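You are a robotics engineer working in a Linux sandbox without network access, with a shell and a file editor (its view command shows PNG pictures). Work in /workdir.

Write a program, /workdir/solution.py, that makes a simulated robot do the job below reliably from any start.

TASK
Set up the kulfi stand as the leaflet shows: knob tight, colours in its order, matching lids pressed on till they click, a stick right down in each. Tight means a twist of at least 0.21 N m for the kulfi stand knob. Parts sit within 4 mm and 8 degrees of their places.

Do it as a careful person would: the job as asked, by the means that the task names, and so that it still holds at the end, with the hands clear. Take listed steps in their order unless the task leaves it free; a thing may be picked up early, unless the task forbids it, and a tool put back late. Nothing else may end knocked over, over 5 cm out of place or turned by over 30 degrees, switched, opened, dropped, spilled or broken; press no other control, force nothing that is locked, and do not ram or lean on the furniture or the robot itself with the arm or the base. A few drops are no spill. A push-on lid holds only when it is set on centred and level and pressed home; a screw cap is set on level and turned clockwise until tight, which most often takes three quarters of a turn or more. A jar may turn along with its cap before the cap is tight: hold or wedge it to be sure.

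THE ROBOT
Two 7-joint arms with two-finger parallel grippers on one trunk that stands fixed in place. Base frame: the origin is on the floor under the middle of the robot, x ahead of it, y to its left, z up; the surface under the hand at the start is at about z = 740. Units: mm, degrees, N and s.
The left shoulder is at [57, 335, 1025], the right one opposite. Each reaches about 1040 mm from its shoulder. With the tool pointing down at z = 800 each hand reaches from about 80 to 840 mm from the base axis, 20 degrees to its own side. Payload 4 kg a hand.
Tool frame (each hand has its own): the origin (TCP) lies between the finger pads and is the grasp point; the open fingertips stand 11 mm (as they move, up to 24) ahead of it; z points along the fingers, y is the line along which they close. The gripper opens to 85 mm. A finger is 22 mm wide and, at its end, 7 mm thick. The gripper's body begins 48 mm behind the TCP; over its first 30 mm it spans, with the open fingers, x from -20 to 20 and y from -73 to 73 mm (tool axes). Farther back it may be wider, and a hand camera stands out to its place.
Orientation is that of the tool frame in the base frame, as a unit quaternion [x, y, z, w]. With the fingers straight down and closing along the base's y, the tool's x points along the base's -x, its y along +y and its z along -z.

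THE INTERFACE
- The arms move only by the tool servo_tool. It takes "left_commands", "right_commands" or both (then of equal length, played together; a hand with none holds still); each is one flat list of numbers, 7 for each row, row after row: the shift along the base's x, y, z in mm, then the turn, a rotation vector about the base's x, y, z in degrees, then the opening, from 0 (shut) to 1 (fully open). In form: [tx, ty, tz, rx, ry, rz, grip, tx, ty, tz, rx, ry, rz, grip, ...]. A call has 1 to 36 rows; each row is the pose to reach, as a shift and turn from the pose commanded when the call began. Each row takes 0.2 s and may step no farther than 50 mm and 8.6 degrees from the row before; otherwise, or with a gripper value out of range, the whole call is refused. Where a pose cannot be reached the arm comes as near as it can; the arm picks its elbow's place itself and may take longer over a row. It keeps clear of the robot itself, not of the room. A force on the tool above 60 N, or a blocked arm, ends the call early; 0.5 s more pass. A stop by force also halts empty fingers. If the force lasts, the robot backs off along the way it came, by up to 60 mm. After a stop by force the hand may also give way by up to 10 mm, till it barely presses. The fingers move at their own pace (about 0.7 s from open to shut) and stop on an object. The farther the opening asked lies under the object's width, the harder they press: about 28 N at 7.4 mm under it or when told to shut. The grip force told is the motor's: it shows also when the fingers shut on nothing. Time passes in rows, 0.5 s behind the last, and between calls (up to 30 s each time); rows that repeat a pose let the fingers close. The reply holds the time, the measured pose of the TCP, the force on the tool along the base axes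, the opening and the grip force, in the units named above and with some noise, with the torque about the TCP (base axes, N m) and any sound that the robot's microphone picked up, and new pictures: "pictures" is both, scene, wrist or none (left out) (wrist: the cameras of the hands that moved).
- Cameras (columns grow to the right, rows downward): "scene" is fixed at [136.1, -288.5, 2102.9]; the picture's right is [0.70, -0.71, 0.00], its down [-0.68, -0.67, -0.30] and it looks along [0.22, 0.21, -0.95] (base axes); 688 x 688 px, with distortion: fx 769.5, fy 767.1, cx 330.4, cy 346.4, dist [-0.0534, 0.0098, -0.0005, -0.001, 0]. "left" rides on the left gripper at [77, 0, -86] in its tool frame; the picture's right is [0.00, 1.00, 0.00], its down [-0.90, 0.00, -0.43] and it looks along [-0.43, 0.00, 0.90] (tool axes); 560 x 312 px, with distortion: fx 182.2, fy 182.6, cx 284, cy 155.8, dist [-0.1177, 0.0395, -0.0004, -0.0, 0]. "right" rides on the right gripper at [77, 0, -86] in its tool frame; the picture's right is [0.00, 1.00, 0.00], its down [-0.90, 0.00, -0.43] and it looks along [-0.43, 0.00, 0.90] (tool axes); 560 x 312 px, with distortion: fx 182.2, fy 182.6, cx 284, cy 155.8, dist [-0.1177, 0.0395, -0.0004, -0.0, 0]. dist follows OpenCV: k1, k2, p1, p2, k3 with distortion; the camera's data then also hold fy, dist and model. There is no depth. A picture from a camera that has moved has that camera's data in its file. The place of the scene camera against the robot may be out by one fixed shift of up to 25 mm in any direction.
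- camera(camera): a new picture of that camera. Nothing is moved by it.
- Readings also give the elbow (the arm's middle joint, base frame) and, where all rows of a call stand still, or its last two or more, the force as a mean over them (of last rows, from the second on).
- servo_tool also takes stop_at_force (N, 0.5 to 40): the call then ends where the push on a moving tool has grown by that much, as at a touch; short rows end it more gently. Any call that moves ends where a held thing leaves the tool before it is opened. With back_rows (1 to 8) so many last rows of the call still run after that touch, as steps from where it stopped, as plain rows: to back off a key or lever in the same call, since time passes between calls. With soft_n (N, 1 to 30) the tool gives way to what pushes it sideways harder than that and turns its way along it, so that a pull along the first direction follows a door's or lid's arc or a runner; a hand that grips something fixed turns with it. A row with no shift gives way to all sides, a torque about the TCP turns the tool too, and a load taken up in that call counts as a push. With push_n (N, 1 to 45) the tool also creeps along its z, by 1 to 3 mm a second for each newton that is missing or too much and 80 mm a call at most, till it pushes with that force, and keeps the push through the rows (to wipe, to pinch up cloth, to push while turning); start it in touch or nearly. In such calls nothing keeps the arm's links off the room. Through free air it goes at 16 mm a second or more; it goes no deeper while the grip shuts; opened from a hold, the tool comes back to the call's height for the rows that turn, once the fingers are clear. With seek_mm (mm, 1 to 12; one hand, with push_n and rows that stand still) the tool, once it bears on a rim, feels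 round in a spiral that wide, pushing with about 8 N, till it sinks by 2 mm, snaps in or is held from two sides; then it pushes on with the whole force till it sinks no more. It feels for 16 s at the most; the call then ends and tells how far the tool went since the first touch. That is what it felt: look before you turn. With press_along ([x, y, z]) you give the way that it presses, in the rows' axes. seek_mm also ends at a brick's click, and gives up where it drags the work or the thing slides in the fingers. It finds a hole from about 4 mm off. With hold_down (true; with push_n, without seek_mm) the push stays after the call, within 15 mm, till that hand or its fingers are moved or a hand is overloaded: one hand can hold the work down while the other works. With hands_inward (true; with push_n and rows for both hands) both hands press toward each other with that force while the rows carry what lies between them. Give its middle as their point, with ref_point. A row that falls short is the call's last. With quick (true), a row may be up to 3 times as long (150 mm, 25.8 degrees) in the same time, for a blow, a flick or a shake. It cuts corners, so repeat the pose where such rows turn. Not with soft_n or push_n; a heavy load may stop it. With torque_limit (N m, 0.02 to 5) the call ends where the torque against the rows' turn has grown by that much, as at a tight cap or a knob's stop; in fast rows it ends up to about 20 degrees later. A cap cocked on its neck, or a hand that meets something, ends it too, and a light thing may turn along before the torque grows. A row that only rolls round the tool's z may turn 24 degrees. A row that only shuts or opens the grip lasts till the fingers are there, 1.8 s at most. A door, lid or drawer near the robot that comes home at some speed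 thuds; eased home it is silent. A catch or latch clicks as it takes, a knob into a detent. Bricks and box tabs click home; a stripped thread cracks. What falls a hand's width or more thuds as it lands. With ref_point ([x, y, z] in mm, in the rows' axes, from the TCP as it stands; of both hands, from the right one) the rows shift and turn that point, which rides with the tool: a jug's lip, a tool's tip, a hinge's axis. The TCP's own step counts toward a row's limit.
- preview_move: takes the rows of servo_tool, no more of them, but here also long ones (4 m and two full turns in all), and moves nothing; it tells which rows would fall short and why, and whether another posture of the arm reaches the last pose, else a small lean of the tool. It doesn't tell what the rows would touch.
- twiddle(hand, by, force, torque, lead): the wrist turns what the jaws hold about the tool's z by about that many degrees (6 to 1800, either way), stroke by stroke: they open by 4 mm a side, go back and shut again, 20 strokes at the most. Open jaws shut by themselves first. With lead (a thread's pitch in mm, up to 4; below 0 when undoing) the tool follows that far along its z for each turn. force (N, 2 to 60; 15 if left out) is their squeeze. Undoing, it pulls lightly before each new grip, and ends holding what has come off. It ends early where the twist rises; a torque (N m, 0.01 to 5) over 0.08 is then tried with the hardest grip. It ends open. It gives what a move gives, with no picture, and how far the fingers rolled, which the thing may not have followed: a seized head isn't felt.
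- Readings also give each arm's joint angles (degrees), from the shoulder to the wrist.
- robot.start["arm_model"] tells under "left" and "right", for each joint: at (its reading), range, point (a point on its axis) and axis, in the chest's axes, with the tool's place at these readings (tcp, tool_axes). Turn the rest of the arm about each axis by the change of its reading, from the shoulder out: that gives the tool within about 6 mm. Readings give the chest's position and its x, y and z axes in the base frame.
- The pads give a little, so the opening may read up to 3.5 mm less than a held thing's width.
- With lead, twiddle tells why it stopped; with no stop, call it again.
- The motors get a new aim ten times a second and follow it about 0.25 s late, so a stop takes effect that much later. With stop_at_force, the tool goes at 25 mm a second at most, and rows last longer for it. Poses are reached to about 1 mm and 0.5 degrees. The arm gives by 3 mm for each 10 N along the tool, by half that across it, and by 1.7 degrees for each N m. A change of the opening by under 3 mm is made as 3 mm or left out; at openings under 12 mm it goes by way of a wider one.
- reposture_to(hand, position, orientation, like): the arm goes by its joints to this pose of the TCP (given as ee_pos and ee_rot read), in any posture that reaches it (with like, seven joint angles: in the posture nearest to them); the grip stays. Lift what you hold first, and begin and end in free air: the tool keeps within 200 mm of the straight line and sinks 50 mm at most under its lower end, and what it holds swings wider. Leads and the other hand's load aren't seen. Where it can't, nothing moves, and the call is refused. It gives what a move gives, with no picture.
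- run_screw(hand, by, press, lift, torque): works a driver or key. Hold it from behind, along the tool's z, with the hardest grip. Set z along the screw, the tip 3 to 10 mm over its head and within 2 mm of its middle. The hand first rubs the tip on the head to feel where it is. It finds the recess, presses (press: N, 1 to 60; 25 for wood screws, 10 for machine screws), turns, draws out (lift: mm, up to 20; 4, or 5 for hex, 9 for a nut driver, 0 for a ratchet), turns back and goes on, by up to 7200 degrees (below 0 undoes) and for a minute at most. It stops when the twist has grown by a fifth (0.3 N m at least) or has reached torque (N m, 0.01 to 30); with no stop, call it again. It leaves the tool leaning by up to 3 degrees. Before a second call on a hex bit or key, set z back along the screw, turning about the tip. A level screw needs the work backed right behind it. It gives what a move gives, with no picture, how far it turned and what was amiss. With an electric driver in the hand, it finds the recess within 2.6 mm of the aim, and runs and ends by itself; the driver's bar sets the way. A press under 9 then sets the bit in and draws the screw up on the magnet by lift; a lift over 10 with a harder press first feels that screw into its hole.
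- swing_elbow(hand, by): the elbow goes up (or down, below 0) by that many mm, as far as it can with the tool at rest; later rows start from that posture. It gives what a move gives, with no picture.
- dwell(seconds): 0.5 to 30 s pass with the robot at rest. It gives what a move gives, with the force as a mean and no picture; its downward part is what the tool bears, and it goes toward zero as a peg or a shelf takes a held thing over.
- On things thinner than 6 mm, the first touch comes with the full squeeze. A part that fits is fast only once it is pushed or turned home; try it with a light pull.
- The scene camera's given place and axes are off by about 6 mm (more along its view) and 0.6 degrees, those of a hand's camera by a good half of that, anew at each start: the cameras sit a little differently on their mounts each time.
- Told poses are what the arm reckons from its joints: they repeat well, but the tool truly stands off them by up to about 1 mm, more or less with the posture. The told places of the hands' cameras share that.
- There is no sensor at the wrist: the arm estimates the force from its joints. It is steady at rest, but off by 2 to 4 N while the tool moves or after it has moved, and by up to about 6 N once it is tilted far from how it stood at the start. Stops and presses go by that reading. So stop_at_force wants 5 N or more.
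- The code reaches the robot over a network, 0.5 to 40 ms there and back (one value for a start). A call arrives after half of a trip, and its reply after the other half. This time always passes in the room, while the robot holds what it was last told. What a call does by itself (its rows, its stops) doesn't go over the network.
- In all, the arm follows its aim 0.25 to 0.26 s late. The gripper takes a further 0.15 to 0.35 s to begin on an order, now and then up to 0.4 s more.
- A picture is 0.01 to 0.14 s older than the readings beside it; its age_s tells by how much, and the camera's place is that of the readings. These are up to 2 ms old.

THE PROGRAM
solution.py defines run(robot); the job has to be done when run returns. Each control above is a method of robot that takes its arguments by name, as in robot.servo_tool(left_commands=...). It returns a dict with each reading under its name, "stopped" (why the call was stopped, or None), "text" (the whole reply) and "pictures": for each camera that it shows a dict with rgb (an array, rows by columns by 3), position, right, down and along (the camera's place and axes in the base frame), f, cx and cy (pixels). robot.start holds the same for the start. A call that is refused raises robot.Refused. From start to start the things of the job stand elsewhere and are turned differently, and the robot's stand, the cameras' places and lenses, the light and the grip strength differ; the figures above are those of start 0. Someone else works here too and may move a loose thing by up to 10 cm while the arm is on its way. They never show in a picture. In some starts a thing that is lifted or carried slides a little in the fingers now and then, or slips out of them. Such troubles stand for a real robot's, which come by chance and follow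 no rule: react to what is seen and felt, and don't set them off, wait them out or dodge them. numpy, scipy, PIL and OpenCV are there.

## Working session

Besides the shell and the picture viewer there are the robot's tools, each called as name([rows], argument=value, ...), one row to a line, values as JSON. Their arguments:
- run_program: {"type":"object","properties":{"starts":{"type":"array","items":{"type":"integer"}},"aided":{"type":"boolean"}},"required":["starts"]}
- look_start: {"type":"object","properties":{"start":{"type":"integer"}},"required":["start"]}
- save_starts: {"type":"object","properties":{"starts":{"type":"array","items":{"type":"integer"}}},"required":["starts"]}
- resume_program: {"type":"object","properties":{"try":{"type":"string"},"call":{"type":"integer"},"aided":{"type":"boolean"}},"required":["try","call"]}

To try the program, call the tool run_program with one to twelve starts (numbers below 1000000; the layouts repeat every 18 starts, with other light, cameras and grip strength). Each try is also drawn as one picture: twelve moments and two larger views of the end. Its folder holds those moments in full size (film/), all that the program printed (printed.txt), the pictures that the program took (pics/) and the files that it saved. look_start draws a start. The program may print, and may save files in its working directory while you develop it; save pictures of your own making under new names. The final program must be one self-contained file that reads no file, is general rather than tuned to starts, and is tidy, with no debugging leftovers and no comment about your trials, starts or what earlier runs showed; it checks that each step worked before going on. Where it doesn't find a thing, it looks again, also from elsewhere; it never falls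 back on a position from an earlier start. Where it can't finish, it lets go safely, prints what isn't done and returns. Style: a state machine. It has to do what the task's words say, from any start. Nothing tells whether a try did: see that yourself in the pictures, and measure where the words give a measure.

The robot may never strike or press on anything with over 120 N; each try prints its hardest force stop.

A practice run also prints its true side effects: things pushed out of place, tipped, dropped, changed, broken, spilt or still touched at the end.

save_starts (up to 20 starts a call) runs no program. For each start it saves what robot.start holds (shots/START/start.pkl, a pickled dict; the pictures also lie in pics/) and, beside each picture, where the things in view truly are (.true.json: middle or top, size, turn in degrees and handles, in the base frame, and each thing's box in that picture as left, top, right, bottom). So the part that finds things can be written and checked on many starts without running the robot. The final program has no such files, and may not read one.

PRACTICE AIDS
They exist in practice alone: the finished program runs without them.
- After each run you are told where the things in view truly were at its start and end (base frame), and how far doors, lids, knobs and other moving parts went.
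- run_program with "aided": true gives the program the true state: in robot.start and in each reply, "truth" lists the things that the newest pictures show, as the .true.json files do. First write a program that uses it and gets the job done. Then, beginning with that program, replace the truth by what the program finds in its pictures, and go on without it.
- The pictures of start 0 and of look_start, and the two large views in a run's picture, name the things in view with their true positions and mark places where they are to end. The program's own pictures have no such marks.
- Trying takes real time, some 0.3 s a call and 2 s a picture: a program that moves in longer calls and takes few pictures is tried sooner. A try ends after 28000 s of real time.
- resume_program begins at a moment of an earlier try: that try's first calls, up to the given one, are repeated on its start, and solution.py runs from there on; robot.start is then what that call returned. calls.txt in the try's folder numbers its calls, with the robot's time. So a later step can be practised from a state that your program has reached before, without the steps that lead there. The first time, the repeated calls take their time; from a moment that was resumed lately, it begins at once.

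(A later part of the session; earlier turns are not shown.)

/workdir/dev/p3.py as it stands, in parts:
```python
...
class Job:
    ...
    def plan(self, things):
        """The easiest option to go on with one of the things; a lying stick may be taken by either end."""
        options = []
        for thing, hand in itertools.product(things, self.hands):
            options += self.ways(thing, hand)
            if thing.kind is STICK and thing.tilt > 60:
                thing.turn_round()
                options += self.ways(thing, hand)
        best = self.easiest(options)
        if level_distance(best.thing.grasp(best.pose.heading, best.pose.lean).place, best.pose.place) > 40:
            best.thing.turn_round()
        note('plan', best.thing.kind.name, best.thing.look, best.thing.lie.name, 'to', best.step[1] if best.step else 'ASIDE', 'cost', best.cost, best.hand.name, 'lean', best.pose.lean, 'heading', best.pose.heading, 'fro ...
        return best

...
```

```bash
cd /workdir; for k in 31 32 33; do echo "=== $k"; grep "PRINT\|FOUND\|plan .*ASTRAY\|INJECT\|aside \|STOP\|out of reach" runs/022_start$k/notes.txt | sed 's/ None TRUE/ TRUE/; s/holdlean/hl/; s/heading/h/; s/Pose(place=array//' | cut -c1-190; done
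```

```text
=== 31
 367.7 #257 INJECT drop lid row 2 [397.8 -83.1 914.9]
 368.4 #258 PRINT PLACE: injected drop
 403.9 #277 out of reach right 1.62 ([279.83, -70.43, 863.23]), h=np.float64(-20.0), lean=np.int64(25))
 409.9 #282 out of reach right 5.42 ([ 490.26, -192.67,  863.23]), h=np.float64(140.0), lean=np.int64(25))
 413.3 #285 FOUND lid pink READY match 0.86 middle [ 396.1  -112.46  745.5 ] yaw 0.00 tilt 0.00 TRUE [450.0, -411.0, 749.0] tilt 0 d [-53.9 298.5  -3.5]
 501.7 #351 INJECT drop lid row 4 [ 430.9 -210.2  914.5]
 502.4 #352 PRINT PLACE: injected drop
 558.2 #376 FOUND lid yellow ASTRAY match 0.96 middle [ 434.38 -250.26  745.5 ] yaw -180.00 tilt 180.00 TRUE [434.0, -250.0, 749.0] tilt 0 d [ 0.4 -0.3 -3.5]
 564.8 #378 plan lid yellow ASTRAY to ASIDE cost 4.89 left lean -45 h 60.00 from [ 434.38 -250.26  751.  ] hl 135.00
 580.0 #384 aside lid ([561.76, 343.47, 766.17]), h=np.float64(-100.0), lean=np.float64(75.0)) tilt 60.00
 592.0 #388 aside left 1.93
 632.4 #409 out of reach left 1.19 ([562.68, 468.91, 873.84]), h=np.float64(-90.0), lean=np.int64(25))
 639.8 #415 FOUND lid yellow ASTRAY match 0.89 middle [560.32 344.22 754.45] yaw -180.00 tilt 180.00 TRUE [560.0, 344.0, 749.0] tilt 180 d [0.3 0.2 5.4]
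 639.8 #416 plan lid yellow ASTRAY to ASIDE cost 3.22 left lean -45 h -60.00 from [560.32 344.22 759.95] hl 135.00
 655.6 #422 out of reach left 8.96 ([562.26, 343.84, 766.17]), h=np.float64(-100.0), lean=np.float64(75.0))
 655.6 #423 out of reach left 9.54 ([562.26, 263.84, 766.17]), h=np.float64(-100.0), lean=np.float64(75.0))
 655.6 #424 aside lid ([562.26, 296.16, 766.17]), h=np.float64(100.0), lean=np.float64(75.0)) tilt 60.00
 657.8 #425   STOP stopped in row 9 (left hand): the held thing left the tool; the commanded pose is now the measured one
 659.3 #426 PRINT SET_ASIDE: the lid slipped out of the fingers
 700.8 #449 FOUND lid yellow ASTRAY match 0.92 middle [604.79 180.01 754.88] yaw -180.00 tilt 180.00 TRUE [605.0, 180.0, 749.0] tilt 180 d [-0.2  0.   5.9]
 700.8 #450 plan lid yellow ASTRAY to ASIDE cost 2.89 left lean -45 h 70.00 from [604.79 180.01 760.38] hl 135.00
 717.4 #456 aside lid ([561.87, 297.21, 766.17]), h=np.float64(100.0), lean=np.float64(75.0)) tilt 60.00
 726.7 #459 aside left 2.53
 759.5 #479 out of reach left 1.22 ([541.88, 493.22, 874.4 ]), h=np.float64(-90.0), lean=np.int64(25))
 759.5 #480 out of reach left 1.33 ([499.55, 486.21, 874.4 ]), h=np.float64(-70.0), lean=np.int64(25))
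 770.6 #487 FOUND lid yellow ASTRAY match 0.93 middle [540.13 368.05 754.64] yaw -180.00 tilt 180.00 TRUE [540.0, 368.0, 749.0] tilt 180 d [0.1 0.1 5.6]
 770.6 #488 out of reach left 3.29 ([546.21, 378.58, 774.75]), h=np.float64(60.0), lean=np.int64(-45))
 770.6 #489 plan lid yellow ASTRAY to ASIDE cost 3.33 left lean -45 h -60.00 from [540.13 368.05 760.14] hl 135.00
 790.5 #496 aside lid ([562.22, 296.41, 766.17]), h=np.float64(100.0), lean=np.float64(75.0)) tilt 60.00
 800.7 #499   STOP stopped in row 4 (left hand): the arm was blocked (forearm on something outside); the commanded pose is now the measured one
 804.3 #500   STOP stopped in row 12 (left hand): the arm was blocked (forearm on something outside); the commanded pose is now the measured one
 806.6 #501   STOP stopped in row 10 (left hand): the arm was blocked (forearm on something outside); the commanded pose is now the measured one
 808.5 #502   STOP stopped in row 7 (left hand): the arm was blocked (forearm on something outside); the commanded pose is now the measured one
 808.5 #502 aside left 24.63
 858.2 #529 FOUND lid yellow ASTRAY match 0.87 middle [551.74 387.88 754.09] yaw -180.00 tilt 180.00 TRUE [551.0, 388.0, 749.0] tilt 180 d [ 0.7 -0.1  5.1]
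 858.2 #530 plan lid yellow ASTRAY to ASIDE cost 3.45 left lean -45 h -60.00 from [551.74 387.88 759.59] hl 135.00
 872.9 #536 aside lid ([562.15, 297.25, 766.17]), h=np.float64(100.0), lean=np.float64(75.0)) tilt 60.00
 884.7 #540 aside left 1.93
 926.2 #566 FOUND lid yellow ASTRAY match 0.92 middle [544.28 378.66 755.31] yaw -180.00 tilt 180.00 TRUE [544.0, 379.0, 749.0] tilt 180 d [ 0.3 -0.3  6.3]
 926.2 #567 plan lid yellow ASTRAY to ASIDE cost 3.40 left lean -45 h -60.00 from [544.28 378.66 760.81] hl 135.00
 941.1 #573 aside lid ([561.9 , 297.04, 766.17]), h=np.float64(100.0), lean=np.float64(75.0)) tilt 60.00
 953.0 #577 aside left 4.03
 996.9 #604 FOUND lid yellow ASTRAY match 0.89 middle [560.25 372.97 753.69] yaw -180.00 tilt 180.00 TRUE [560.0, 373.0, 749.0] tilt 180 d [ 0.3 -0.   4.7]
 996.9 #605 plan lid yellow ASTRAY to ASIDE cost 3.38 left lean -45 h -60.00 from [560.25 372.97 759.19] hl 135.00
1011.4 #611 aside lid ([562.26, 296.75, 766.17]), h=np.float64(100.0), lean=np.float64(75.0)) tilt 60.00
1023.2 #615 aside left 2.53
1066.7 #642 FOUND lid yellow READY match 0.84 middle [561.53 306.93 745.5 ] yaw 0.00 tilt 0.00 TRUE [562.0, 307.0, 749.0] tilt 0 d [-0.5 -0.1 -3.5]
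1120.3 #682 INJECT drop stick row 1 [ 581.5 -149.3 1013.5]
1121.0 #683 PRINT PLACE: injected drop
1157.6 #706 FOUND stick cane ASTRAY match 0.89 middle [ 556.12 -115.84  742.7 ] yaw -59.56 tilt 90.00 TRUE [556.0, -115.0, 743.0] tilt 90 d [ 0.1 -0.8 -0.3]
1243.3 #769 INJECT drop stick row 2 [ 535.6 -208.  1015.6]
1244.0 #770 PRINT PLACE: injected drop
1285.3 #795 FOUND stick cane ASTRAY match 0.86 middle [ 523.71 -169.08  742.7 ] yaw -72.98 tilt 90.00 TRUE [524.0, -169.0, 743.0] tilt 90 d [-0.3 -0.1 -0.3]
1302.5 #806 FOUND stick cane ASTRAY match 0.91 middle [ 556.46 -115.63  742.7 ] yaw 120.58 tilt 90.00 TRUE [556.0, -115.0, 743.0] tilt 90 d [ 0.5 -0.6 -0.3]
1320.2 #814   STOP stopped in row 7 (right hand): the held thing left the tool; the commanded pose is now the measured one
1321.5 #815 PRINT FETCH: the stick slipped out of the fingers
1380.1 #850 FOUND stick cane ASTRAY match 0.91 middle [ 556.64 -115.37  742.7 ] yaw 120.60 tilt 90.00 TRUE [556.0, -115.0, 743.0] tilt 90 d [ 0.6 -0.4 -0.3]
1398.4 #861 FOUND stick cane ASTRAY match 0.89 middle [ 523.57 -168.81  742.7 ] yaw 107.30 tilt 90.00 TRUE [524.0, -169.0, 743.0] tilt 90 d [-0.4  0.2 -0.3]
1453.5 #894 out of reach left 0.31 ([150.33, 619.61, 903.32]), h=np.float64(0.0), lean=np.int64(25))
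1465.3 #903 PRINT a stick is not in sight
1505.9 #931 plan stick cane ASTRAY to ASIDE cost 3.63 right lean -15 h -60.00 from [523.56 -59.42 742.7 ] hl 75.00
1524.2 #938 aside stick ([ 386.71, -229.21,  767.06]), h=np.float64(-60.0), lean=np.float64(-14.999999999999972)) tilt 90.00
1525.3 #939 INJECT drop stick row 0 [ 573.2 -167.8  879.3]
1526.0 #940 PRINT SET_ASIDE: injected drop
1564.4 #964 FOUND stick cane ASTRAY match 0.90 middle [ 562.96 -123.47  742.7 ] yaw 120.95 tilt 90.00 TRUE [563.0, -123.0, 743.0] tilt 90 d [-0.  -0.5 -0.3]
1583.2 #975 FOUND stick cane ASTRAY match 0.88 middle [ 524.09 -169.87  742.7 ] yaw -72.92 tilt 90.00 TRUE [524.0, -169.0, 743.0] tilt 90 d [ 0.1 -0.9 -0.3]
1649.0 #1019 PRINT a stick is not in sight
1649.0 #1020 plan stick cane ASTRAY to ASIDE cost 3.40 left lean 20 h -60.00 from [529.53 -67.73 742.7 ] hl 110.00
=== 32
 197.9 #120 INJECT drop mould row 5 [492.9  65.1 939.4]
 198.6 #121 PRINT PLACE: injected drop
 243.4 #146 FOUND mould pink ASTRAY match 0.88 middle [436.91  97.79 757.61] yaw -169.87 tilt 83.84 TRUE [437.0, 99.0, 758.0] tilt 84 d [-0.1 -1.2 -0.4]
 243.4 #147 plan mould pink ASTRAY to ASIDE cost -8.43 left lean -35 h -170.00 from [478.5  105.22 753.05] hl 48.84
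 261.2 #153 aside mould ([702.46, 317.12, 825.74]), h=np.float64(40.0), lean=np.float64(48.8410589921092)) tilt 0.00
 273.7 #157 aside left -0.34
 313.7 #183 FOUND mould pink READY match 0.79 middle [709.53 320.33 782.5 ] yaw 0.00 tilt 0.00 TRUE [709.0, 321.0, 782.0] tilt 0 d [ 0.5 -0.7  0.5]
 466.8 #293 INJECT drop lid row 0 [539.8 -86.8 895.3]
 467.5 #294 PRINT PLACE: injected drop
 513.5 #320 FOUND lid pink READY match 0.90 middle [ 551.9  -140.28  745.5 ] yaw 0.00 tilt 0.00 TRUE [419.0, -272.0, 749.0] tilt 0 d [132.9 131.7  -3.5]
 557.7 #351 INJECT tilted drop lid ([ 588.7, -168.4,  878.6]), h=np.float64(-29.58315976811464), lean=40.216769924074114)
 559.0 #352 PRINT FETCH: injected drop
 619.0 #390 out of reach right 1.06 ([ 417.99, -397.87,  883.79]), h=np.float64(90.0), lean=np.int64(25))
 619.0 #391 out of reach right 1.15 ([ 375.75, -390.21,  883.79]), h=np.float64(70.0), lean=np.int64(25))
 634.4 #398 FOUND lid yellow ASTRAY match 0.74 middle [ 418.25 -272.38  745.5 ] yaw -180.00 tilt 180.00 TRUE [419.0, -272.0, 749.0] tilt 0 d [-0.7 -0.4 -3.5]
 634.4 #399 plan lid yellow ASTRAY to ASIDE cost 1.12 right lean -45 h 70.00 from [ 418.25 -272.38  751.  ] hl 135.00
 652.3 #405 aside lid ([ 555.17, -159.86,  766.17]), h=np.float64(-60.0), lean=np.float64(75.0)) tilt 60.00
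 664.0 #409 aside left 1.83
 708.1 #435 FOUND lid yellow ASTRAY match 0.95 middle [ 552.05 -160.5   753.66] yaw -180.00 tilt 180.00 TRUE [552.0, -160.0, 749.0] tilt 180 d [ 0.1 -0.5  4.7]
 778.0 #476 FOUND lid yellow ASTRAY match 0.56 middle [678.41 -18.75 762.  ] yaw 124.18 tilt 130.34 TRUE [552.0, -160.0, 749.0] tilt 180 d [126.4 141.2  13. ]
 860.2 #536 plan lid yellow ASTRAY to ASIDE cost 3.62 right lean -45 h -50.00 from [ 552.05 -160.5   759.16] hl 135.00
 876.4 #542 PRINT FETCH: the lid could not be taken
 920.3 #567 FOUND lid yellow ASTRAY match 0.91 middle [ 476.38 -131.92  753.36] yaw -180.00 tilt 180.00 TRUE [476.0, -132.0, 749.0] tilt 180 d [0.4 0.1 4.4]
 953.2 #591 out of reach left 3.80 ([312.11, 300.26, 863.77]), h=np.float64(90.0), lean=np.int64(25))
 953.2 #592 out of reach left 4.54 ([354.18, 307.17, 863.77]), h=np.float64(110.0), lean=np.int64(25))
 958.0 #598 FOUND lid yellow ASTRAY match 0.53 middle [678.21 -17.83 761.33] yaw 121.98 tilt 133.53 TRUE [476.0, -132.0, 749.0] tilt 180 d [202.2 114.2  12.3]
 964.0 #600 plan lid yellow ASTRAY to ASIDE cost 4.32 right lean -45 h -30.00 from [ 476.38 -131.92  758.86] hl 135.00
 977.0 #606 aside lid ([ 519.42, -180.54,  766.17]), h=np.float64(120.0), lean=np.float64(75.00000000000003)) tilt 60.00
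 986.4 #609   STOP stopped in row 5 (right hand): the held thing left the tool; the commanded pose is now the measured one
 988.0 #610 PRINT SET_ASIDE: the lid slipped out of the fingers
1031.4 #634 FOUND lid yellow ASTRAY match 0.91 middle [406.22 -30.02 754.34] yaw -180.00 tilt 180.00 TRUE [406.0, -30.0, 749.0] tilt 180 d [ 0.2 -0.   5.3]
1064.0 #655 FOUND lid yellow ASTRAY match 0.56 middle [678.21 -18.29 761.67] yaw 124.86 tilt 131.96 TRUE [406.0, -30.0, 749.0] tilt 180 d [272.2  11.7  12.7]
1064.0 #656 plan lid yellow ASTRAY to ASIDE cost -5.26 left lean -45 h 60.00 from [406.22 -30.02 759.84] hl 135.00
1082.3 #662   STOP stopped in row 3 (left hand): the held thing left the tool; the commanded pose is now the measured one
1083.8 #663 PRINT FETCH: the lid slipped out of the fingers
1125.4 #688 FOUND lid yellow ASTRAY match 0.91 middle [410.33 -51.08 754.08] yaw -180.00 tilt 180.00 TRUE [411.0, -51.0, 749.0] tilt 180 d [-0.7 -0.1  5.1]
1177.0 #723 out of reach left 1.10 ([198.62, 626.34, 863.77]), h=np.float64(-20.0), lean=np.int64(25))
1183.9 #729 FOUND lid yellow ASTRAY match 0.56 middle [678.79 -18.56 761.82] yaw 125.58 tilt 131.23 TRUE [663.0, 16.0, 833.0] tilt 0 d [ 15.8 -34.6 -71.2]
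1183.9 #730 out of reach left -4.65 ([416.4 , -40.55, 774.2 ]), h=np.float64(60.0), lean=np.int64(-45))
1190.4 #732 plan lid yellow ASTRAY to ASIDE cost -3.96 right lean -45 h 90.00 from [410.33 -51.08 759.58] hl 135.00
1205.2 #738 aside lid ([ 519.07, -180.11,  766.17]), h=np.float64(120.0), lean=np.float64(75.0)) tilt 60.00
1214.6 #741 aside left 2.63
1265.5 #769 FOUND lid yellow READY match 0.90 middle [ 517.73 -183.26  745.5 ] yaw 0.00 tilt 0.00 TRUE [517.0, -183.0, 749.0] tilt 0 d [ 0.7 -0.3 -3.5]
1311.3 #796 out of reach left 1.68 ([219.13, 116.21, 863.77]), h=np.float64(40.0), lean=np.int64(25))
1318.0 #802 FOUND lid yellow ASTRAY match 0.56 middle [677.86 -18.04 761.34] yaw 124.90 tilt 133.48 TRUE [517.0, -183.0, 749.0] tilt 0 d [160.9 165.   12.3]
1350.7 #824 plan lid yellow ASTRAY to ASIDE cost 37.36 right lean 10 h 140.00 from [680.15 -21.32 765.13] hl 144.49
1366.7 #830   STOP stopped in row 7 (right hand): the held thing left the tool; the commanded pose is now the measured one
1368.2 #831 PRINT FETCH: the lid slipped out of the fingers
1410.8 #855 FOUND lid yellow ASTRAY match 0.93 middle [729.53 -30.08 755.19] yaw -180.00 tilt 180.00 TRUE [601.0, 106.0, 833.0] tilt 0 d [ 128.5 -136.1  -77.8]
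1410.8 #856 plan lid yellow ASTRAY to ASIDE cost 12.59 right lean 45 h 60.00 from [729.53 -30.08 760.69] hl -135.00
1425.9 #862 aside lid ([ 510.23, -300.1 ,  776.7 ]), h=np.float64(-80.0), lean=np.float64(-45.0)) tilt -90.00
1429.5 #863 INJECT drop lid row 12 [ 612.1 -176.1  896.9]
1430.2 #864 PRINT SET_ASIDE: injected drop
1472.2 #889 FOUND lid yellow READY match 0.97 middle [ 538.32 -157.    745.5 ] yaw 0.00 tilt 0.00 TRUE [664.0, 18.0, 833.0] tilt 1 d [-125.7 -175.   -87.5]
1571.5 #956 INJECT drop stick row 1 [ 688.1 -117.3 1012.5]
1572.3 #957 PRINT PLACE: injected drop
1607.5 #980 FOUND stick cane ASTRAY match 0.85 middle [ 710.24 -116.01  742.7 ] yaw 18.43 tilt 90.00 TRUE [711.0, -116.0, 743.0] tilt 90 d [-0.8 -0.  -0.3]
1614.2 #982 plan stick cane ASTRAY to 4 cost 1.19 left lean 60 h 20.00 from [771.9  -95.47 742.7 ] hl -30.00
=== 33
  78.5 #39   STOP stopped in row 9 (left hand): the held thing left the tool; the commanded pose is now the measured one
  80.0 #40 PRINT PLACE: the plate slipped out of the fingers
 182.5 #97 PRINT a plate is not in sight
 226.6 #120 FOUND plate light ASTRAY match 0.72 middle [517.86  40.29 759.7 ] yaw 0.00 tilt 0.00 TRUE [518.0, 40.0, 760.0] tilt 0 d [-0.1  0.3 -0.3]
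 226.6 #121 plan plate light ASTRAY to ASIDE cost -7.67 left lean 5 h -40.00 from [517.86  40.29 757.7 ] hl 5.00
 241.2 #127 aside plate ([607.85, 360.  , 771.7 ]), h=np.float64(0.0), lean=np.float64(5.0)) tilt 0.00
 249.4 #131 aside left 5.60
 293.9 #157 FOUND plate light READY match 0.85 middle [610.52 359.65 742.  ] yaw 0.00 tilt 0.00 TRUE [610.0, 360.0, 748.0] tilt 0 d [ 0.5 -0.4 -6. ]
 475.6 #285   STOP stopped in row 8 (left hand): the held thing left the tool; the commanded pose is now the measured one
 477.2 #286 PRINT FETCH: the mould slipped out of the fingers
 518.6 #311 FOUND mould yellow ASTRAY match 0.88 middle [466.77 264.61 757.79] yaw -79.75 tilt 84.16 TRUE [467.0, 265.0, 758.0] tilt 84 d [-0.2 -0.4 -0.2]
 518.6 #312 plan mould yellow ASTRAY to ASIDE cost -4.99 left lean -45 h -80.00 from [459.25 306.22 753.47] hl 39.16
 539.4 #319 aside mould ([607.31, 178.8 , 825.86]), h=np.float64(20.0), lean=np.float64(39.16481767762889)) tilt 0.00
 549.1 #322 aside left 1.24
 587.1 #347 FOUND mould yellow READY match 0.82 middle [611.99 181.18 782.5 ] yaw 0.00 tilt 0.00 TRUE [612.0, 181.0, 782.0] tilt 0 d [-0.   0.2  0.5]
 693.6 #423 INJECT drop lid row 4 [580.8  16.6 931.1]
 694.4 #424 PRINT PLACE: injected drop
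 735.8 #449 FOUND lid green ASTRAY match 0.63 middle [533.19  -7.98 822.47] yaw -161.31 tilt 74.38 TRUE [391.0, -408.0, 749.0] tilt 0 d [142.2 400.   73.5]
 878.7 #513 PRINT PLACE: the lid does not go into its place
 878.7 #514 aside lid ([ 510.91, -300.49,  762.35]), h=np.float64(0.0), lean=np.float64(2.024605456366544)) tilt 0.00
 888.0 #518 aside left 4.75
 933.7 #545 FOUND lid pink READY match 0.90 middle [ 513.5  -300.82  745.5 ] yaw 0.00 tilt 0.00 TRUE [510.0, -84.0, 833.0] tilt 0 d [   3.5 -216.8  -87.5]
 962.7 #564 FOUND lid green ASTRAY match 0.57 middle [532.    -6.6  821.68] yaw -152.37 tilt 84.03 TRUE [510.0, -84.0, 833.0] tilt 0 d [ 22.   77.4 -11.3]
1063.6 #633 plan lid green ASTRAY to ASIDE cost 24.12 right lean 15 h 20.00 from [536.85  -4.06 821.11] hl -68.98
1076.8 #638 PRINT FETCH: the lid could not be taken
1132.1 #672 FOUND lid green ASTRAY match 0.60 middle [532.56  -8.89 816.01] yaw -154.18 tilt 84.63 TRUE [510.0, -84.0, 833.0] tilt 0 d [ 22.6  75.1 -17. ]
1132.1 #673 plan lid green ASTRAY to ASIDE cost 23.95 right lean 0 h 30.00 from [537.49  -6.51 815.5 ] hl -84.62
1146.0 #678 PRINT FETCH: the lid could not be taken
1198.6 #711 FOUND lid green ASTRAY match 0.65 middle [531.95  -8.02 816.06] yaw 25.49 tilt 94.95 TRUE [510.0, -84.0, 833.0] tilt 0 d [ 21.9  76.  -16.9]
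1208.0 #714 plan lid green ASTRAY to ASIDE cost 24.08 left lean -10 h 30.00 from [527.   -10.38 816.53] hl 84.96
1217.4 #719 PRINT FETCH: the lid could not be taken
1280.9 #754 FOUND lid green ASTRAY match 0.63 middle [533.79  -7.15 815.71] yaw -154.68 tilt 89.46 TRUE [510.0, -84.0, 833.0] tilt 0 d [ 23.8  76.9 -17.3]
1291.2 #757 plan lid green ASTRAY to ASIDE cost 23.34 left lean 30 h 30.00 from [538.76  -4.79 815.66] hl -59.46
1300.7 #762 PRINT FETCH: the lid could not be taken
1356.1 #796 FOUND lid green ASTRAY match 0.62 middle [532.19  -8.85 816.43] yaw 25.38 tilt 95.33 TRUE [510.0, -84.0, 833.0] tilt 0 d [ 22.2  75.2 -16.6]
1365.9 #799 plan lid green ASTRAY to ASIDE cost 24.22 left lean -5 h 0.00 from [527.24 -11.2  816.94] hl 90.90
1375.3 #804 PRINT FETCH: the lid could not be taken
1417.9 #829 FOUND lid green ASTRAY match 0.64 middle [533.49  -8.01 816.37] yaw -153.58 tilt 91.36 TRUE [510.0, -84.0, 833.0] tilt 0 d [ 23.5  76.  -16.6]
1426.0 #831 plan lid green ASTRAY to ASIDE cost 24.42 left lean 10 h 30.00 from [538.42  -5.56 816.5 ] hl -81.36
1437.0 #837 PRINT FETCH: the lid could not be taken
1495.7 #872 FOUND lid green ASTRAY match 0.60 middle [534.42  -6.78 818.63] yaw -154.65 tilt 91.08 TRUE [510.0, -84.0, 833.0] tilt 0 d [ 24.4  77.2 -14.4]
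1505.1 #875 plan lid green ASTRAY to ASIDE cost 23.93 left lean -30 h -150.00 from [539.39  -4.43 818.73] hl 61.08
1518.7 #881 PRINT FETCH: the lid could not be taken
1576.0 #916 FOUND lid green ASTRAY match 0.61 middle [532.22  -8.73 816.48] yaw 25.86 tilt 94.94 TRUE [510.0, -84.0, 833.0] tilt 0 d [ 22.2  75.3 -16.5]
1585.5 #919 plan lid green ASTRAY to ASIDE cost 25.27 left lean 15 h -150.00 from [527.28 -11.12 816.96] hl -79.96
1597.4 #925 PRINT FETCH: the lid could not be taken
```

```bash
cd /workdir; for k in 34 35 36 37; do echo "=== $k"; grep "PRINT\|FOUND\|plan .*ASTRAY\|INJECT\|aside \|STOP" runs/022_start$k/notes.txt | sed 's/ None TRUE/ TRUE/; s/holdlean/hl/; s/heading/h/; s/Pose(place=array//; s/np.float64//g; s/; the commanded pose is now the measured one//' | cut -c1-170; done
```

```text
=== 34
 421.8 #281 INJECT drop lid row 6 [554.7  24.7 917.2]
 422.4 #282 PRINT PLACE: injected drop
 497.6 #327 PRINT a lid is not in sight
 603.4 #394 PRINT a lid is not in sight
 680.2 #440 PRINT a lid is not in sight
 687.8 #442 PRINT not done: lid 4, stick 1, stick 2, stick 3, stick 4, stick 5, stick 6
=== 35
 142.5 #84 INJECT drop mould row 2 [586.3 101.1 940.1]
 143.2 #85 PRINT PLACE: injected drop
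 187.1 #110 FOUND mould pink ASTRAY match 0.88 middle [485.7  193.61 758.42] yaw 113.89 tilt 85.28 TRUE [485.0, 194.0, 758.0] tilt 84 d [ 0.7 -0.4  0.4]
 217.2 #130 plan mould pink ASTRAY to ASIDE cost -1.64 left lean 0 h 120.00 from [502.86 154.88 754.92] hl 85.25
 235.3 #137 aside mould ([686.71, 345.5 , 822.82]), h=(-80.0), lean=(85.24839276542434)) tilt 0.00
 248.8 #141 aside left 0.78
 257.3 #146 PRINT UNFOLD: it found no way there; nothing moved
 303.3 #170 FOUND mould pink READY match 0.87 middle [697.13 340.45 782.5 ] yaw 0.00 tilt 0.00 TRUE [697.0, 340.0, 782.0] tilt 0 d [0.1 0.5 0.5]
 367.7 #215 INJECT drop mould row 4 [553.1 130.9 939.7]
 368.4 #216 PRINT PLACE: injected drop
 406.2 #240 FOUND mould yellow ASTRAY match 0.83 middle [562.79 161.01 782.02] yaw -80.73 tilt 36.02 TRUE [563.0, 161.0, 782.0] tilt 36 d [-0.2  0.   0. ]
 406.2 #241 plan mould yellow ASTRAY to ASIDE cost -3.35 left lean 5 h -60.00 from [558.76 185.67 747.64] hl 39.21
 423.1 #248 aside mould ([704.77, 378.1 , 826.31]), h=(40.0), lean=(39.211668836705314)) tilt 0.00
 431.3 #251 aside left 2.79
 469.7 #277 FOUND mould yellow READY match 0.69 middle [698.95 392.05 782.5 ] yaw 0.00 tilt 0.00 TRUE [697.0, 389.0, 782.0] tilt 0 d [1.9 3.  0.5]
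 673.3 #427 INJECT drop lid row 5 [ 525.9 -102.9  906.9]
 674.0 #428 PRINT PLACE: injected drop
 717.1 #453 FOUND lid yellow ASTRAY match 0.93 middle [680.21 -79.94 763.26] yaw 92.41 tilt 55.73 TRUE [681.0, -77.0, 765.0] tilt 59 d [-0.8 -2.9 -1.7]
 717.1 #454 plan lid yellow ASTRAY to ASIDE cost -1.38 right lean 5 h 90.00 from [680.4  -84.48 760.16] hl 60.71
 734.1 #460 PRINT FETCH: the lid could not be taken
 778.5 #485 FOUND lid yellow ASTRAY match 0.92 middle [680.05 -79.97 763.22] yaw 92.17 tilt 55.49 TRUE [681.0, -77.0, 765.0] tilt 59 d [-1.  -3.  -1.8]
 786.7 #487 plan lid yellow ASTRAY to ASIDE cost -1.30 left lean 25 h -80.00 from [680.22 -84.5  760.11] hl -30.24
 800.6 #493 aside lid ([536.68, 236.94, 764.27]), h=(-20.0), lean=(-30.24179057860664)) tilt 0.00
 808.5 #496 aside left 1.23
 851.9 #523 FOUND lid yellow READY match 0.97 middle [529.86 240.95 745.5 ] yaw 0.00 tilt 0.00 TRUE [530.0, 241.0, 749.0] tilt 0 d [-0.1 -0.1 -3.5]
 911.5 #566 INJECT drop lid row 2 [604.1 -53.6 916.5]
 912.2 #567 PRINT PLACE: injected drop
 948.1 #590 FOUND lid green ASTRAY match 0.72 middle [642.28 -44.24 756.33] yaw -180.00 tilt 180.00 TRUE [642.0, -44.0, 750.0] tilt 175 d [ 0.3 -0.2  6.3]
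 983.2 #619 plan lid green ASTRAY to ASIDE cost 13.62 right lean 50 h 100.00 from [642.28 -44.24 761.83] hl -130.00
 992.6 #624 PRINT FETCH: the lid could not be taken
1033.7 #649 FOUND lid green ASTRAY match 0.71 middle [641.85 -44.21 755.91] yaw 71.30 tilt 167.18 TRUE [642.0, -44.0, 750.0] tilt 175 d [-0.1 -0.2  5.9]
1033.7 #650 plan lid green ASTRAY to ASIDE cost 20.69 right lean -25 h -70.00 from [641.46 -45.36 761.27] hl 165.07
1044.2 #655 PRINT FETCH: the lid could not be taken
1082.7 #678 FOUND lid green ASTRAY match 0.73 middle [642.19 -44.48 756.38] yaw -180.00 tilt 180.00 TRUE [615.0, -10.0, 833.0] tilt 0 d [ 27.2 -34.5 -76.6]
1082.7 #679 plan lid green ASTRAY to ASIDE cost 18.82 right lean 40 h 120.00 from [642.19 -44.48 761.88] hl -140.00
1098.0 #685 PRINT FETCH: the lid could not be taken
1141.7 #709 FOUND lid green ASTRAY match 0.75 middle [642.38 -43.71 753.73] yaw -180.00 tilt 180.00 TRUE [642.0, -44.0, 750.0] tilt 175 d [0.4 0.3 3.7]
1141.7 #710 plan lid green ASTRAY to ASIDE cost 15.39 right lean 55 h 100.00 from [642.38 -43.71 759.23] hl -125.00
1156.0 #716 PRINT FETCH: the lid could not be taken
1199.2 #740 FOUND lid green ASTRAY match 0.74 middle [642.81 -44.34 755.17] yaw -180.00 tilt 180.00 TRUE [642.0, -44.0, 750.0] tilt 175 d [ 0.8 -0.3  5.2]
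1199.2 #741 plan lid green ASTRAY to ASIDE cost 21.04 right lean 25 h 110.00 from [642.81 -44.34 760.67] hl -155.00
1216.1 #748 aside lid ([ 523.87, -198.6 ,  806.2 ]), h=(100.0), lean=(-65.00000000000003)) tilt -90.00
1224.3 #751 aside left -4.30
1270.5 #779 FOUND lid green ASTRAY match 0.63 middle [ 497.19 -294.98  757.08] yaw -180.00 tilt 180.00 TRUE [497.0, -295.0, 749.0] tilt 180 d [0.2 0.  8.1]
1270.5 #780 plan lid green ASTRAY to ASIDE cost 4.04 right lean -45 h -40.00 from [ 497.19 -294.98  762.58] hl 135.00
1284.5 #785   STOP stopped in row 2 (right hand): the held thing left the tool
1285.8 #786 PRINT FETCH: the lid slipped out of the fingers
1330.5 #811 FOUND lid green ASTRAY match 0.67 middle [ 501.94 -280.28  755.26] yaw -180.00 tilt 180.00 TRUE [502.0, -280.0, 749.0] tilt 180 d [-0.1 -0.3  6.3]
1336.3 #813 plan lid green ASTRAY to ASIDE cost 3.99 left lean -45 h 70.00 from [ 501.94 -280.28  760.76] hl 135.00
1351.7 #819 PRINT FETCH: the lid could not be taken
1397.5 #845 FOUND lid green ASTRAY match 0.73 middle [ 471.98 -191.55  756.37] yaw -180.00 tilt 180.00 TRUE [472.0, -192.0, 749.0] tilt 180 d [-0.   0.5  7.4]
1403.4 #847 plan lid green ASTRAY to ASIDE cost 3.36 left lean -45 h 50.00 from [ 471.98 -191.55  761.87] hl 135.00
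1416.3 #852   STOP stopped in row 2 (left hand): the held thing left the tool
1417.6 #853 PRINT FETCH: the lid slipped out of the fingers
1479.9 #890 FOUND lid green ASTRAY match 0.67 middle [ 470.62 -247.9   754.91] yaw -180.00 tilt 180.00 TRUE [471.0, -248.0, 749.0] tilt 180 d [-0.4  0.1  5.9]
1479.9 #891 plan lid green ASTRAY to ASIDE cost 3.66 right lean -45 h -30.00 from [ 470.62 -247.9   760.41] hl 135.00
1496.2 #897 aside lid ([ 538.6 , -160.  ,  766.17]), h=(120.0), lean=(75.00000000000003)) tilt 60.00
1508.0 #901 aside left 1.93
1558.9 #929 FOUND lid green ASTRAY match 0.73 middle [ 509.61 -105.67  755.42] yaw -180.00 tilt 180.00 TRUE [510.0, -105.0, 749.0] tilt 180 d [-0.4 -0.7  6.4]
1558.9 #930 plan lid green ASTRAY to ASIDE cost 3.33 right lean -45 h -40.00 from [ 509.61 -105.67  760.92] hl 135.00
1575.3 #936 aside lid ([ 551.93, -323.07,  766.17]), h=(100.0), lean=(75.0)) tilt 60.00
1586.9 #940 aside left 1.63
1636.3 #968 FOUND lid green ASTRAY match 0.76 middle [ 531.98 -261.24  755.26] yaw -180.00 tilt 180.00 TRUE [533.0, -261.0, 749.0] tilt 180 d [-1.  -0.2  6.3]
1636.3 #969 plan lid green ASTRAY to ASIDE cost 3.78 right lean -45 h -50.00 from [ 531.98 -261.24  760.76] hl 135.00
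=== 36
  95.5 #57 INJECT drop knob row 3 [498.6   6.2 935.9]
  96.2 #58 PRINT PLACE: injected drop
 132.7 #81 FOUND knob dark ASTRAY match 0.51 middle [494.47 -33.28 809.71] yaw 39.15 tilt 90.00 TRUE [495.0, -32.0, 806.0] tilt 4 d [-0.5 -1.3  3.7]
 132.7 #82 plan knob dark ASTRAY to ASIDE cost -2.59 left lean -20 h 30.00 from [484.39 -41.49 809.71] hl 70.00
 146.4 #88 aside knob ([605.38, 294.66, 762.75]), h=(-100.0), lean=(70.0)) tilt 0.00
 156.8 #92 aside left 2.75
 205.2 #120 FOUND knob dark ASTRAY match 0.66 middle [596.51 276.16 755.7 ] yaw 74.62 tilt 90.00 TRUE [596.0, 277.0, 755.0] tilt 89 d [ 0.5 -0.8  0.7]
 205.2 #121 plan knob dark ASTRAY to ASIDE cost -4.49 left lean -45 h 70.00 from [593.06 263.62 755.7 ] hl 45.00
 221.9 #127 aside knob ([639.38, 231.72, 769.28]), h=(-80.0), lean=(45.0)) tilt 0.00
 232.9 #131 aside left 0.42
 276.2 #156 FOUND knob dark READY match 0.56 middle [639.86 218.88 753.  ] yaw 0.00 tilt 0.00 TRUE [640.0, 219.0, 753.0] tilt 0 d [-0.1 -0.1  0. ]
 704.1 #457 INJECT drop stick row 4 [ 599.2 -171.9 1033. ]
 704.8 #458 PRINT PLACE: injected drop
 744.0 #481 FOUND stick cane ASTRAY match 0.88 middle [ 576.37 -191.44  742.7 ] yaw 115.29 tilt 90.00 TRUE [577.0, -191.0, 743.0] tilt 90 d [-0.6 -0.4 -0.3]
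 881.3 #586 plan stick cane ASTRAY to ASIDE cost 3.44 right lean -5 h -60.00 from [ 548.61 -132.67  742.7 ] hl 85.00
 896.3 #593 aside stick ([ 452.39, -226.24,  765.93]), h=(100.0), lean=(-5.0)) tilt 90.00
 898.9 #594 INJECT drop stick row 7 [ 536.9 -234.5  877.7]
 899.6 #595 PRINT SET_ASIDE: injected drop
 939.2 #620 FOUND stick cane ASTRAY match 0.87 middle [ 504.87 -235.92  742.7 ] yaw 175.66 tilt 90.00 TRUE [504.0, -236.0, 743.0] tilt 90 d [ 0.9  0.1 -0.3]
 939.2 #621 plan stick cane ASTRAY to ASIDE cost 3.72 right lean -5 h 0.00 from [ 569.69 -240.84  742.7 ] hl -95.00
 956.2 #628 aside stick ([ 475.93, -194.77,  765.93]), h=(-60.0), lean=(-5.0)) tilt -90.00
 962.7 #631 aside left -1.13
1005.5 #658 FOUND stick cane ASTRAY match 0.89 middle [ 501.97 -240.01  742.7 ] yaw 119.68 tilt 90.00 TRUE [502.0, -240.0, 743.0] tilt 90 d [-0.  -0.  -0.3]
1005.5 #659 plan stick cane ASTRAY to ASIDE cost 3.52 right lean 0 h -60.00 from [ 469.78 -183.54  742.7 ] hl 90.00
1021.4 #666 aside stick ([ 511.45, -292.1 ,  765.07]), h=(-80.0), lean=(0.0)) tilt 90.00
1027.0 #669 aside left -1.27
1072.9 #696 FOUND stick cane ASTRAY match 0.91 middle [ 503.34 -239.28  742.7 ] yaw 99.51 tilt 90.00 TRUE [503.0, -239.0, 743.0] tilt 90 d [ 0.3 -0.3 -0.3]
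1072.9 #697 plan stick cane ASTRAY to 3 cost 2.28 right lean 65 h 100.00 from [ 492.6  -175.18  742.7 ] hl -25.00
1140.3 #739 PRINT PLACE: the stick does not go into its place
1140.3 #740 aside stick ([ 531.08, -313.38,  815.57]), h=(100.0), lean=(49.742030743626486)) tilt -70.00
1149.3 #743 aside left -3.57
1196.0 #770 FOUND stick cane ASTRAY match 0.87 middle [ 523.12 -260.34  742.7 ] yaw 100.16 tilt 90.00 TRUE [523.0, -260.0, 743.0] tilt 90 d [ 0.1 -0.3 -0.3]
1196.0 #771 plan stick cane ASTRAY to ASIDE cost 3.66 right lean 0 h -80.00 from [ 511.65 -196.36  742.7 ] hl 90.00
1216.2 #779 aside stick ([ 511.38, -292.73,  765.07]), h=(-80.0), lean=(0.0)) tilt 90.00
1221.8 #782 aside left -1.07
1264.2 #809 FOUND stick cane ASTRAY match 0.90 middle [ 501.63 -240.15  742.7 ] yaw -80.11 tilt 90.00 TRUE [502.0, -240.0, 743.0] tilt 90 d [-0.4 -0.1 -0.3]
1264.2 #810 plan stick cane ASTRAY to 3 cost 2.00 right lean 65 h 100.00 from [ 490.47 -176.11  742.7 ] hl -25.00
1326.2 #847 PRINT PUSH_STICK: the stick is not right down
1381.8 #872 FOUND stick cane ASTRAY match 0.81 middle [406.74 -44.55 742.7 ] yaw 49.59 tilt 90.00 TRUE [406.0, -46.0, 743.0] tilt 90 d [ 0.7  1.5 -0.3]
1381.8 #873 plan stick cane ASTRAY to ASIDE cost 3.42 right lean 0 h 50.00 from [448.88   4.94 742.7 ] hl -90.00
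1400.2 #880 aside stick ([ 493.18, -292.68,  765.07]), h=(80.0), lean=(0.0)) tilt -90.00
1409.1 #883 aside left -0.97
1452.9 #910 FOUND stick cane ASTRAY match 0.88 middle [ 502.44 -241.56  742.7 ] yaw -100.14 tilt 90.00 TRUE [503.0, -242.0, 743.0] tilt 90 d [-0.6  0.4 -0.3]
1452.9 #911 plan stick cane ASTRAY to ASIDE cost 3.54 right lean -5 h 80.00 from [ 513.88 -177.57  742.7 ] hl -95.00
1472.8 #919 aside stick ([ 476.59, -194.89,  765.93]), h=(-60.0), lean=(-5.0)) tilt -90.00
1482.0 #923 aside left -1.03
1526.0 #950 FOUND stick cane ASTRAY match 0.90 middle [ 502.59 -239.63  742.7 ] yaw 119.14 tilt 90.00 TRUE [502.0, -239.0, 743.0] tilt 90 d [ 0.6 -0.6 -0.3]
1526.0 #951 plan stick cane ASTRAY to ASIDE cost 3.53 right lean 0 h -60.00 from [ 470.94 -182.86  742.7 ] hl 90.00
1542.1 #958 aside stick ([ 512.31, -291.87,  765.07]), h=(-80.0), lean=(0.0)) tilt 90.00
1547.8 #961 aside left -1.07
1593.7 #988 FOUND stick cane ASTRAY match 0.90 middle [ 503.62 -239.9   742.7 ] yaw -80.37 tilt 90.00 TRUE [504.0, -240.0, 743.0] tilt 90 d [-0.4  0.1 -0.3]
1593.7 #989 plan stick cane ASTRAY to 3 cost 2.66 right lean 65 h 100.00 from [ 492.75 -175.82  742.7 ] hl -25.00
=== 37
  85.3 #47 plan plate light ASTRAY to ASIDE cost -7.59 left lean 0 h -30.00 from [576.64  39.11 792.  ] hl 0.00
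  96.0 #53 aside plate ([676.21, 300.  , 771.7 ]), h=(0.0), lean=(0.0)) tilt 0.00
 102.8 #56 aside left 0.10
 145.9 #82 FOUND plate light READY match 0.92 middle [677.49 299.27 742.  ] yaw 0.00 tilt 0.00 TRUE [678.0, 299.0, 748.0] tilt 0 d [-0.5  0.3 -6. ]
 188.6 #118 INJECT drop knob row 2 [535.5  75.4 932.2]
 189.3 #119 PRINT PLACE: injected drop
 273.4 #175 PRINT a knob is not in sight
 351.6 #228 FOUND knob dark ASTRAY match 0.35 middle [291.89 141.36 885.57] yaw -51.06 tilt 90.00 TRUE [536.0, 50.0, 809.0] tilt 0 d [-244.1   91.4   76.6]
 351.6 #229 plan knob dark ASTRAY to ASIDE cost -18.97 right lean 50 h 130.00 from [283.72 151.47 885.57] hl -40.00
 365.0 #235 PRINT FETCH: the knob could not be taken
 456.7 #292 FOUND knob dark ASTRAY match 0.39 middle [518.87 216.36 755.7 ] yaw -178.57 tilt 90.00 TRUE [536.0, 50.0, 809.0] tilt 0 d [-17.1 166.4 -53.3]
 456.7 #293 plan knob dark ASTRAY to ASIDE cost 29.47 right lean -20 h 170.00 from [531.87 216.69 755.7 ] hl 70.00
 469.2 #298 PRINT FETCH: the knob could not be taken
 513.8 #323 FOUND lid yellow READY match 0.97 middle [ 448.13 -267.85  745.5 ] yaw 0.00 tilt 0.00 TRUE [448.0, -268.0, 749.0] tilt 0 d [ 0.1  0.1 -3.5]
 586.0 #364 FOUND knob dark ASTRAY match 0.35 middle [449.18 244.86 879.58] yaw 0.00 tilt 0.00 TRUE [536.0, 50.0, 809.0] tilt 0 d [-86.8 194.9  70.6]
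 586.0 #365 plan knob dark ASTRAY to ASIDE cost -6.43 right lean 20 h 60.00 from [449.18 244.86 866.58] hl 20.00
 602.0 #371 PRINT FETCH: the knob could not be taken
 691.5 #427 PRINT a knob is not in sight
 787.6 #482 FOUND knob dark ASTRAY match 0.40 middle [ 364.9  -660.18  768.67] yaw 138.70 tilt 90.00 TRUE [536.0, 50.0, 809.0] tilt 0 d [-171.1 -710.2  -40.3]
 787.6 #483 plan knob dark ASTRAY to ASIDE cost -0.96 right lean 5 h -30.00 from [ 374.66 -668.75  768.67] hl -85.00
 803.4 #489 PRINT FETCH: the knob could not be taken
 891.0 #544 FOUND knob dark ASTRAY match 0.40 middle [ 457.18 -682.21  755.7 ] yaw 95.99 tilt 90.00 TRUE [536.0, 50.0, 809.0] tilt 0 d [ -78.8 -732.2  -53.3]
 896.3 #546 plan knob dark ASTRAY to ASIDE cost -0.85 right lean -45 h 90.00 from [ 458.54 -695.14  755.7 ] hl 45.00
 911.5 #553 PRINT FETCH: the knob could not be taken
 984.9 #607 FOUND knob dark ASTRAY match 0.37 middle [ 521.56 -682.07  755.7 ] yaw 94.42 tilt 90.00 TRUE [536.0, 50.0, 809.0] tilt 0 d [ -14.4 -732.1  -53.3]
 984.9 #608 plan knob dark ASTRAY to ASIDE cost -2.04 right lean 45 h -90.00 from [ 522.56 -695.03  755.7 ] hl -45.00
1000.6 #614 PRINT FETCH: the knob could not be taken
1068.0 #664 FOUND knob dark ASTRAY match 0.37 middle [ 338.95 -474.29  837.87] yaw 0.00 tilt 0.00 TRUE [536.0, 50.0, 809.0] tilt 0 d [-197.  -524.3   28.9]
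1068.0 #665 plan knob dark ASTRAY to ASIDE cost -19.17 right lean 0 h -30.00 from [ 338.95 -474.29  824.87] hl 0.00
1081.2 #671 PRINT FETCH: the knob could not be taken
1156.6 #726 PRINT a knob is not in sight
1195.9 #749 FOUND knob dark ASTRAY match 0.53 middle [ 323.84 -379.67  851.9 ] yaw 0.00 tilt 0.00 TRUE [536.0, 50.0, 809.0] tilt 0 d [-212.2 -429.7   42.9]
1195.9 #750 plan knob dark ASTRAY to ASIDE cost -19.56 right lean 0 h -10.00 from [ 323.84 -379.67  838.9 ] hl 0.00
1209.8 #756 PRINT FETCH: the knob could not be taken
1278.0 #808 PRINT a knob is not in sight
1282.7 #809 PRINT not done: knob, mould 1, mould 2, mould 3, mould 4, mould 5, mould 6, lid 1, lid 2, lid 3, lid 4, lid 5, lid 6, stick 1, stick 2, stick 3, stick 4, stic
```

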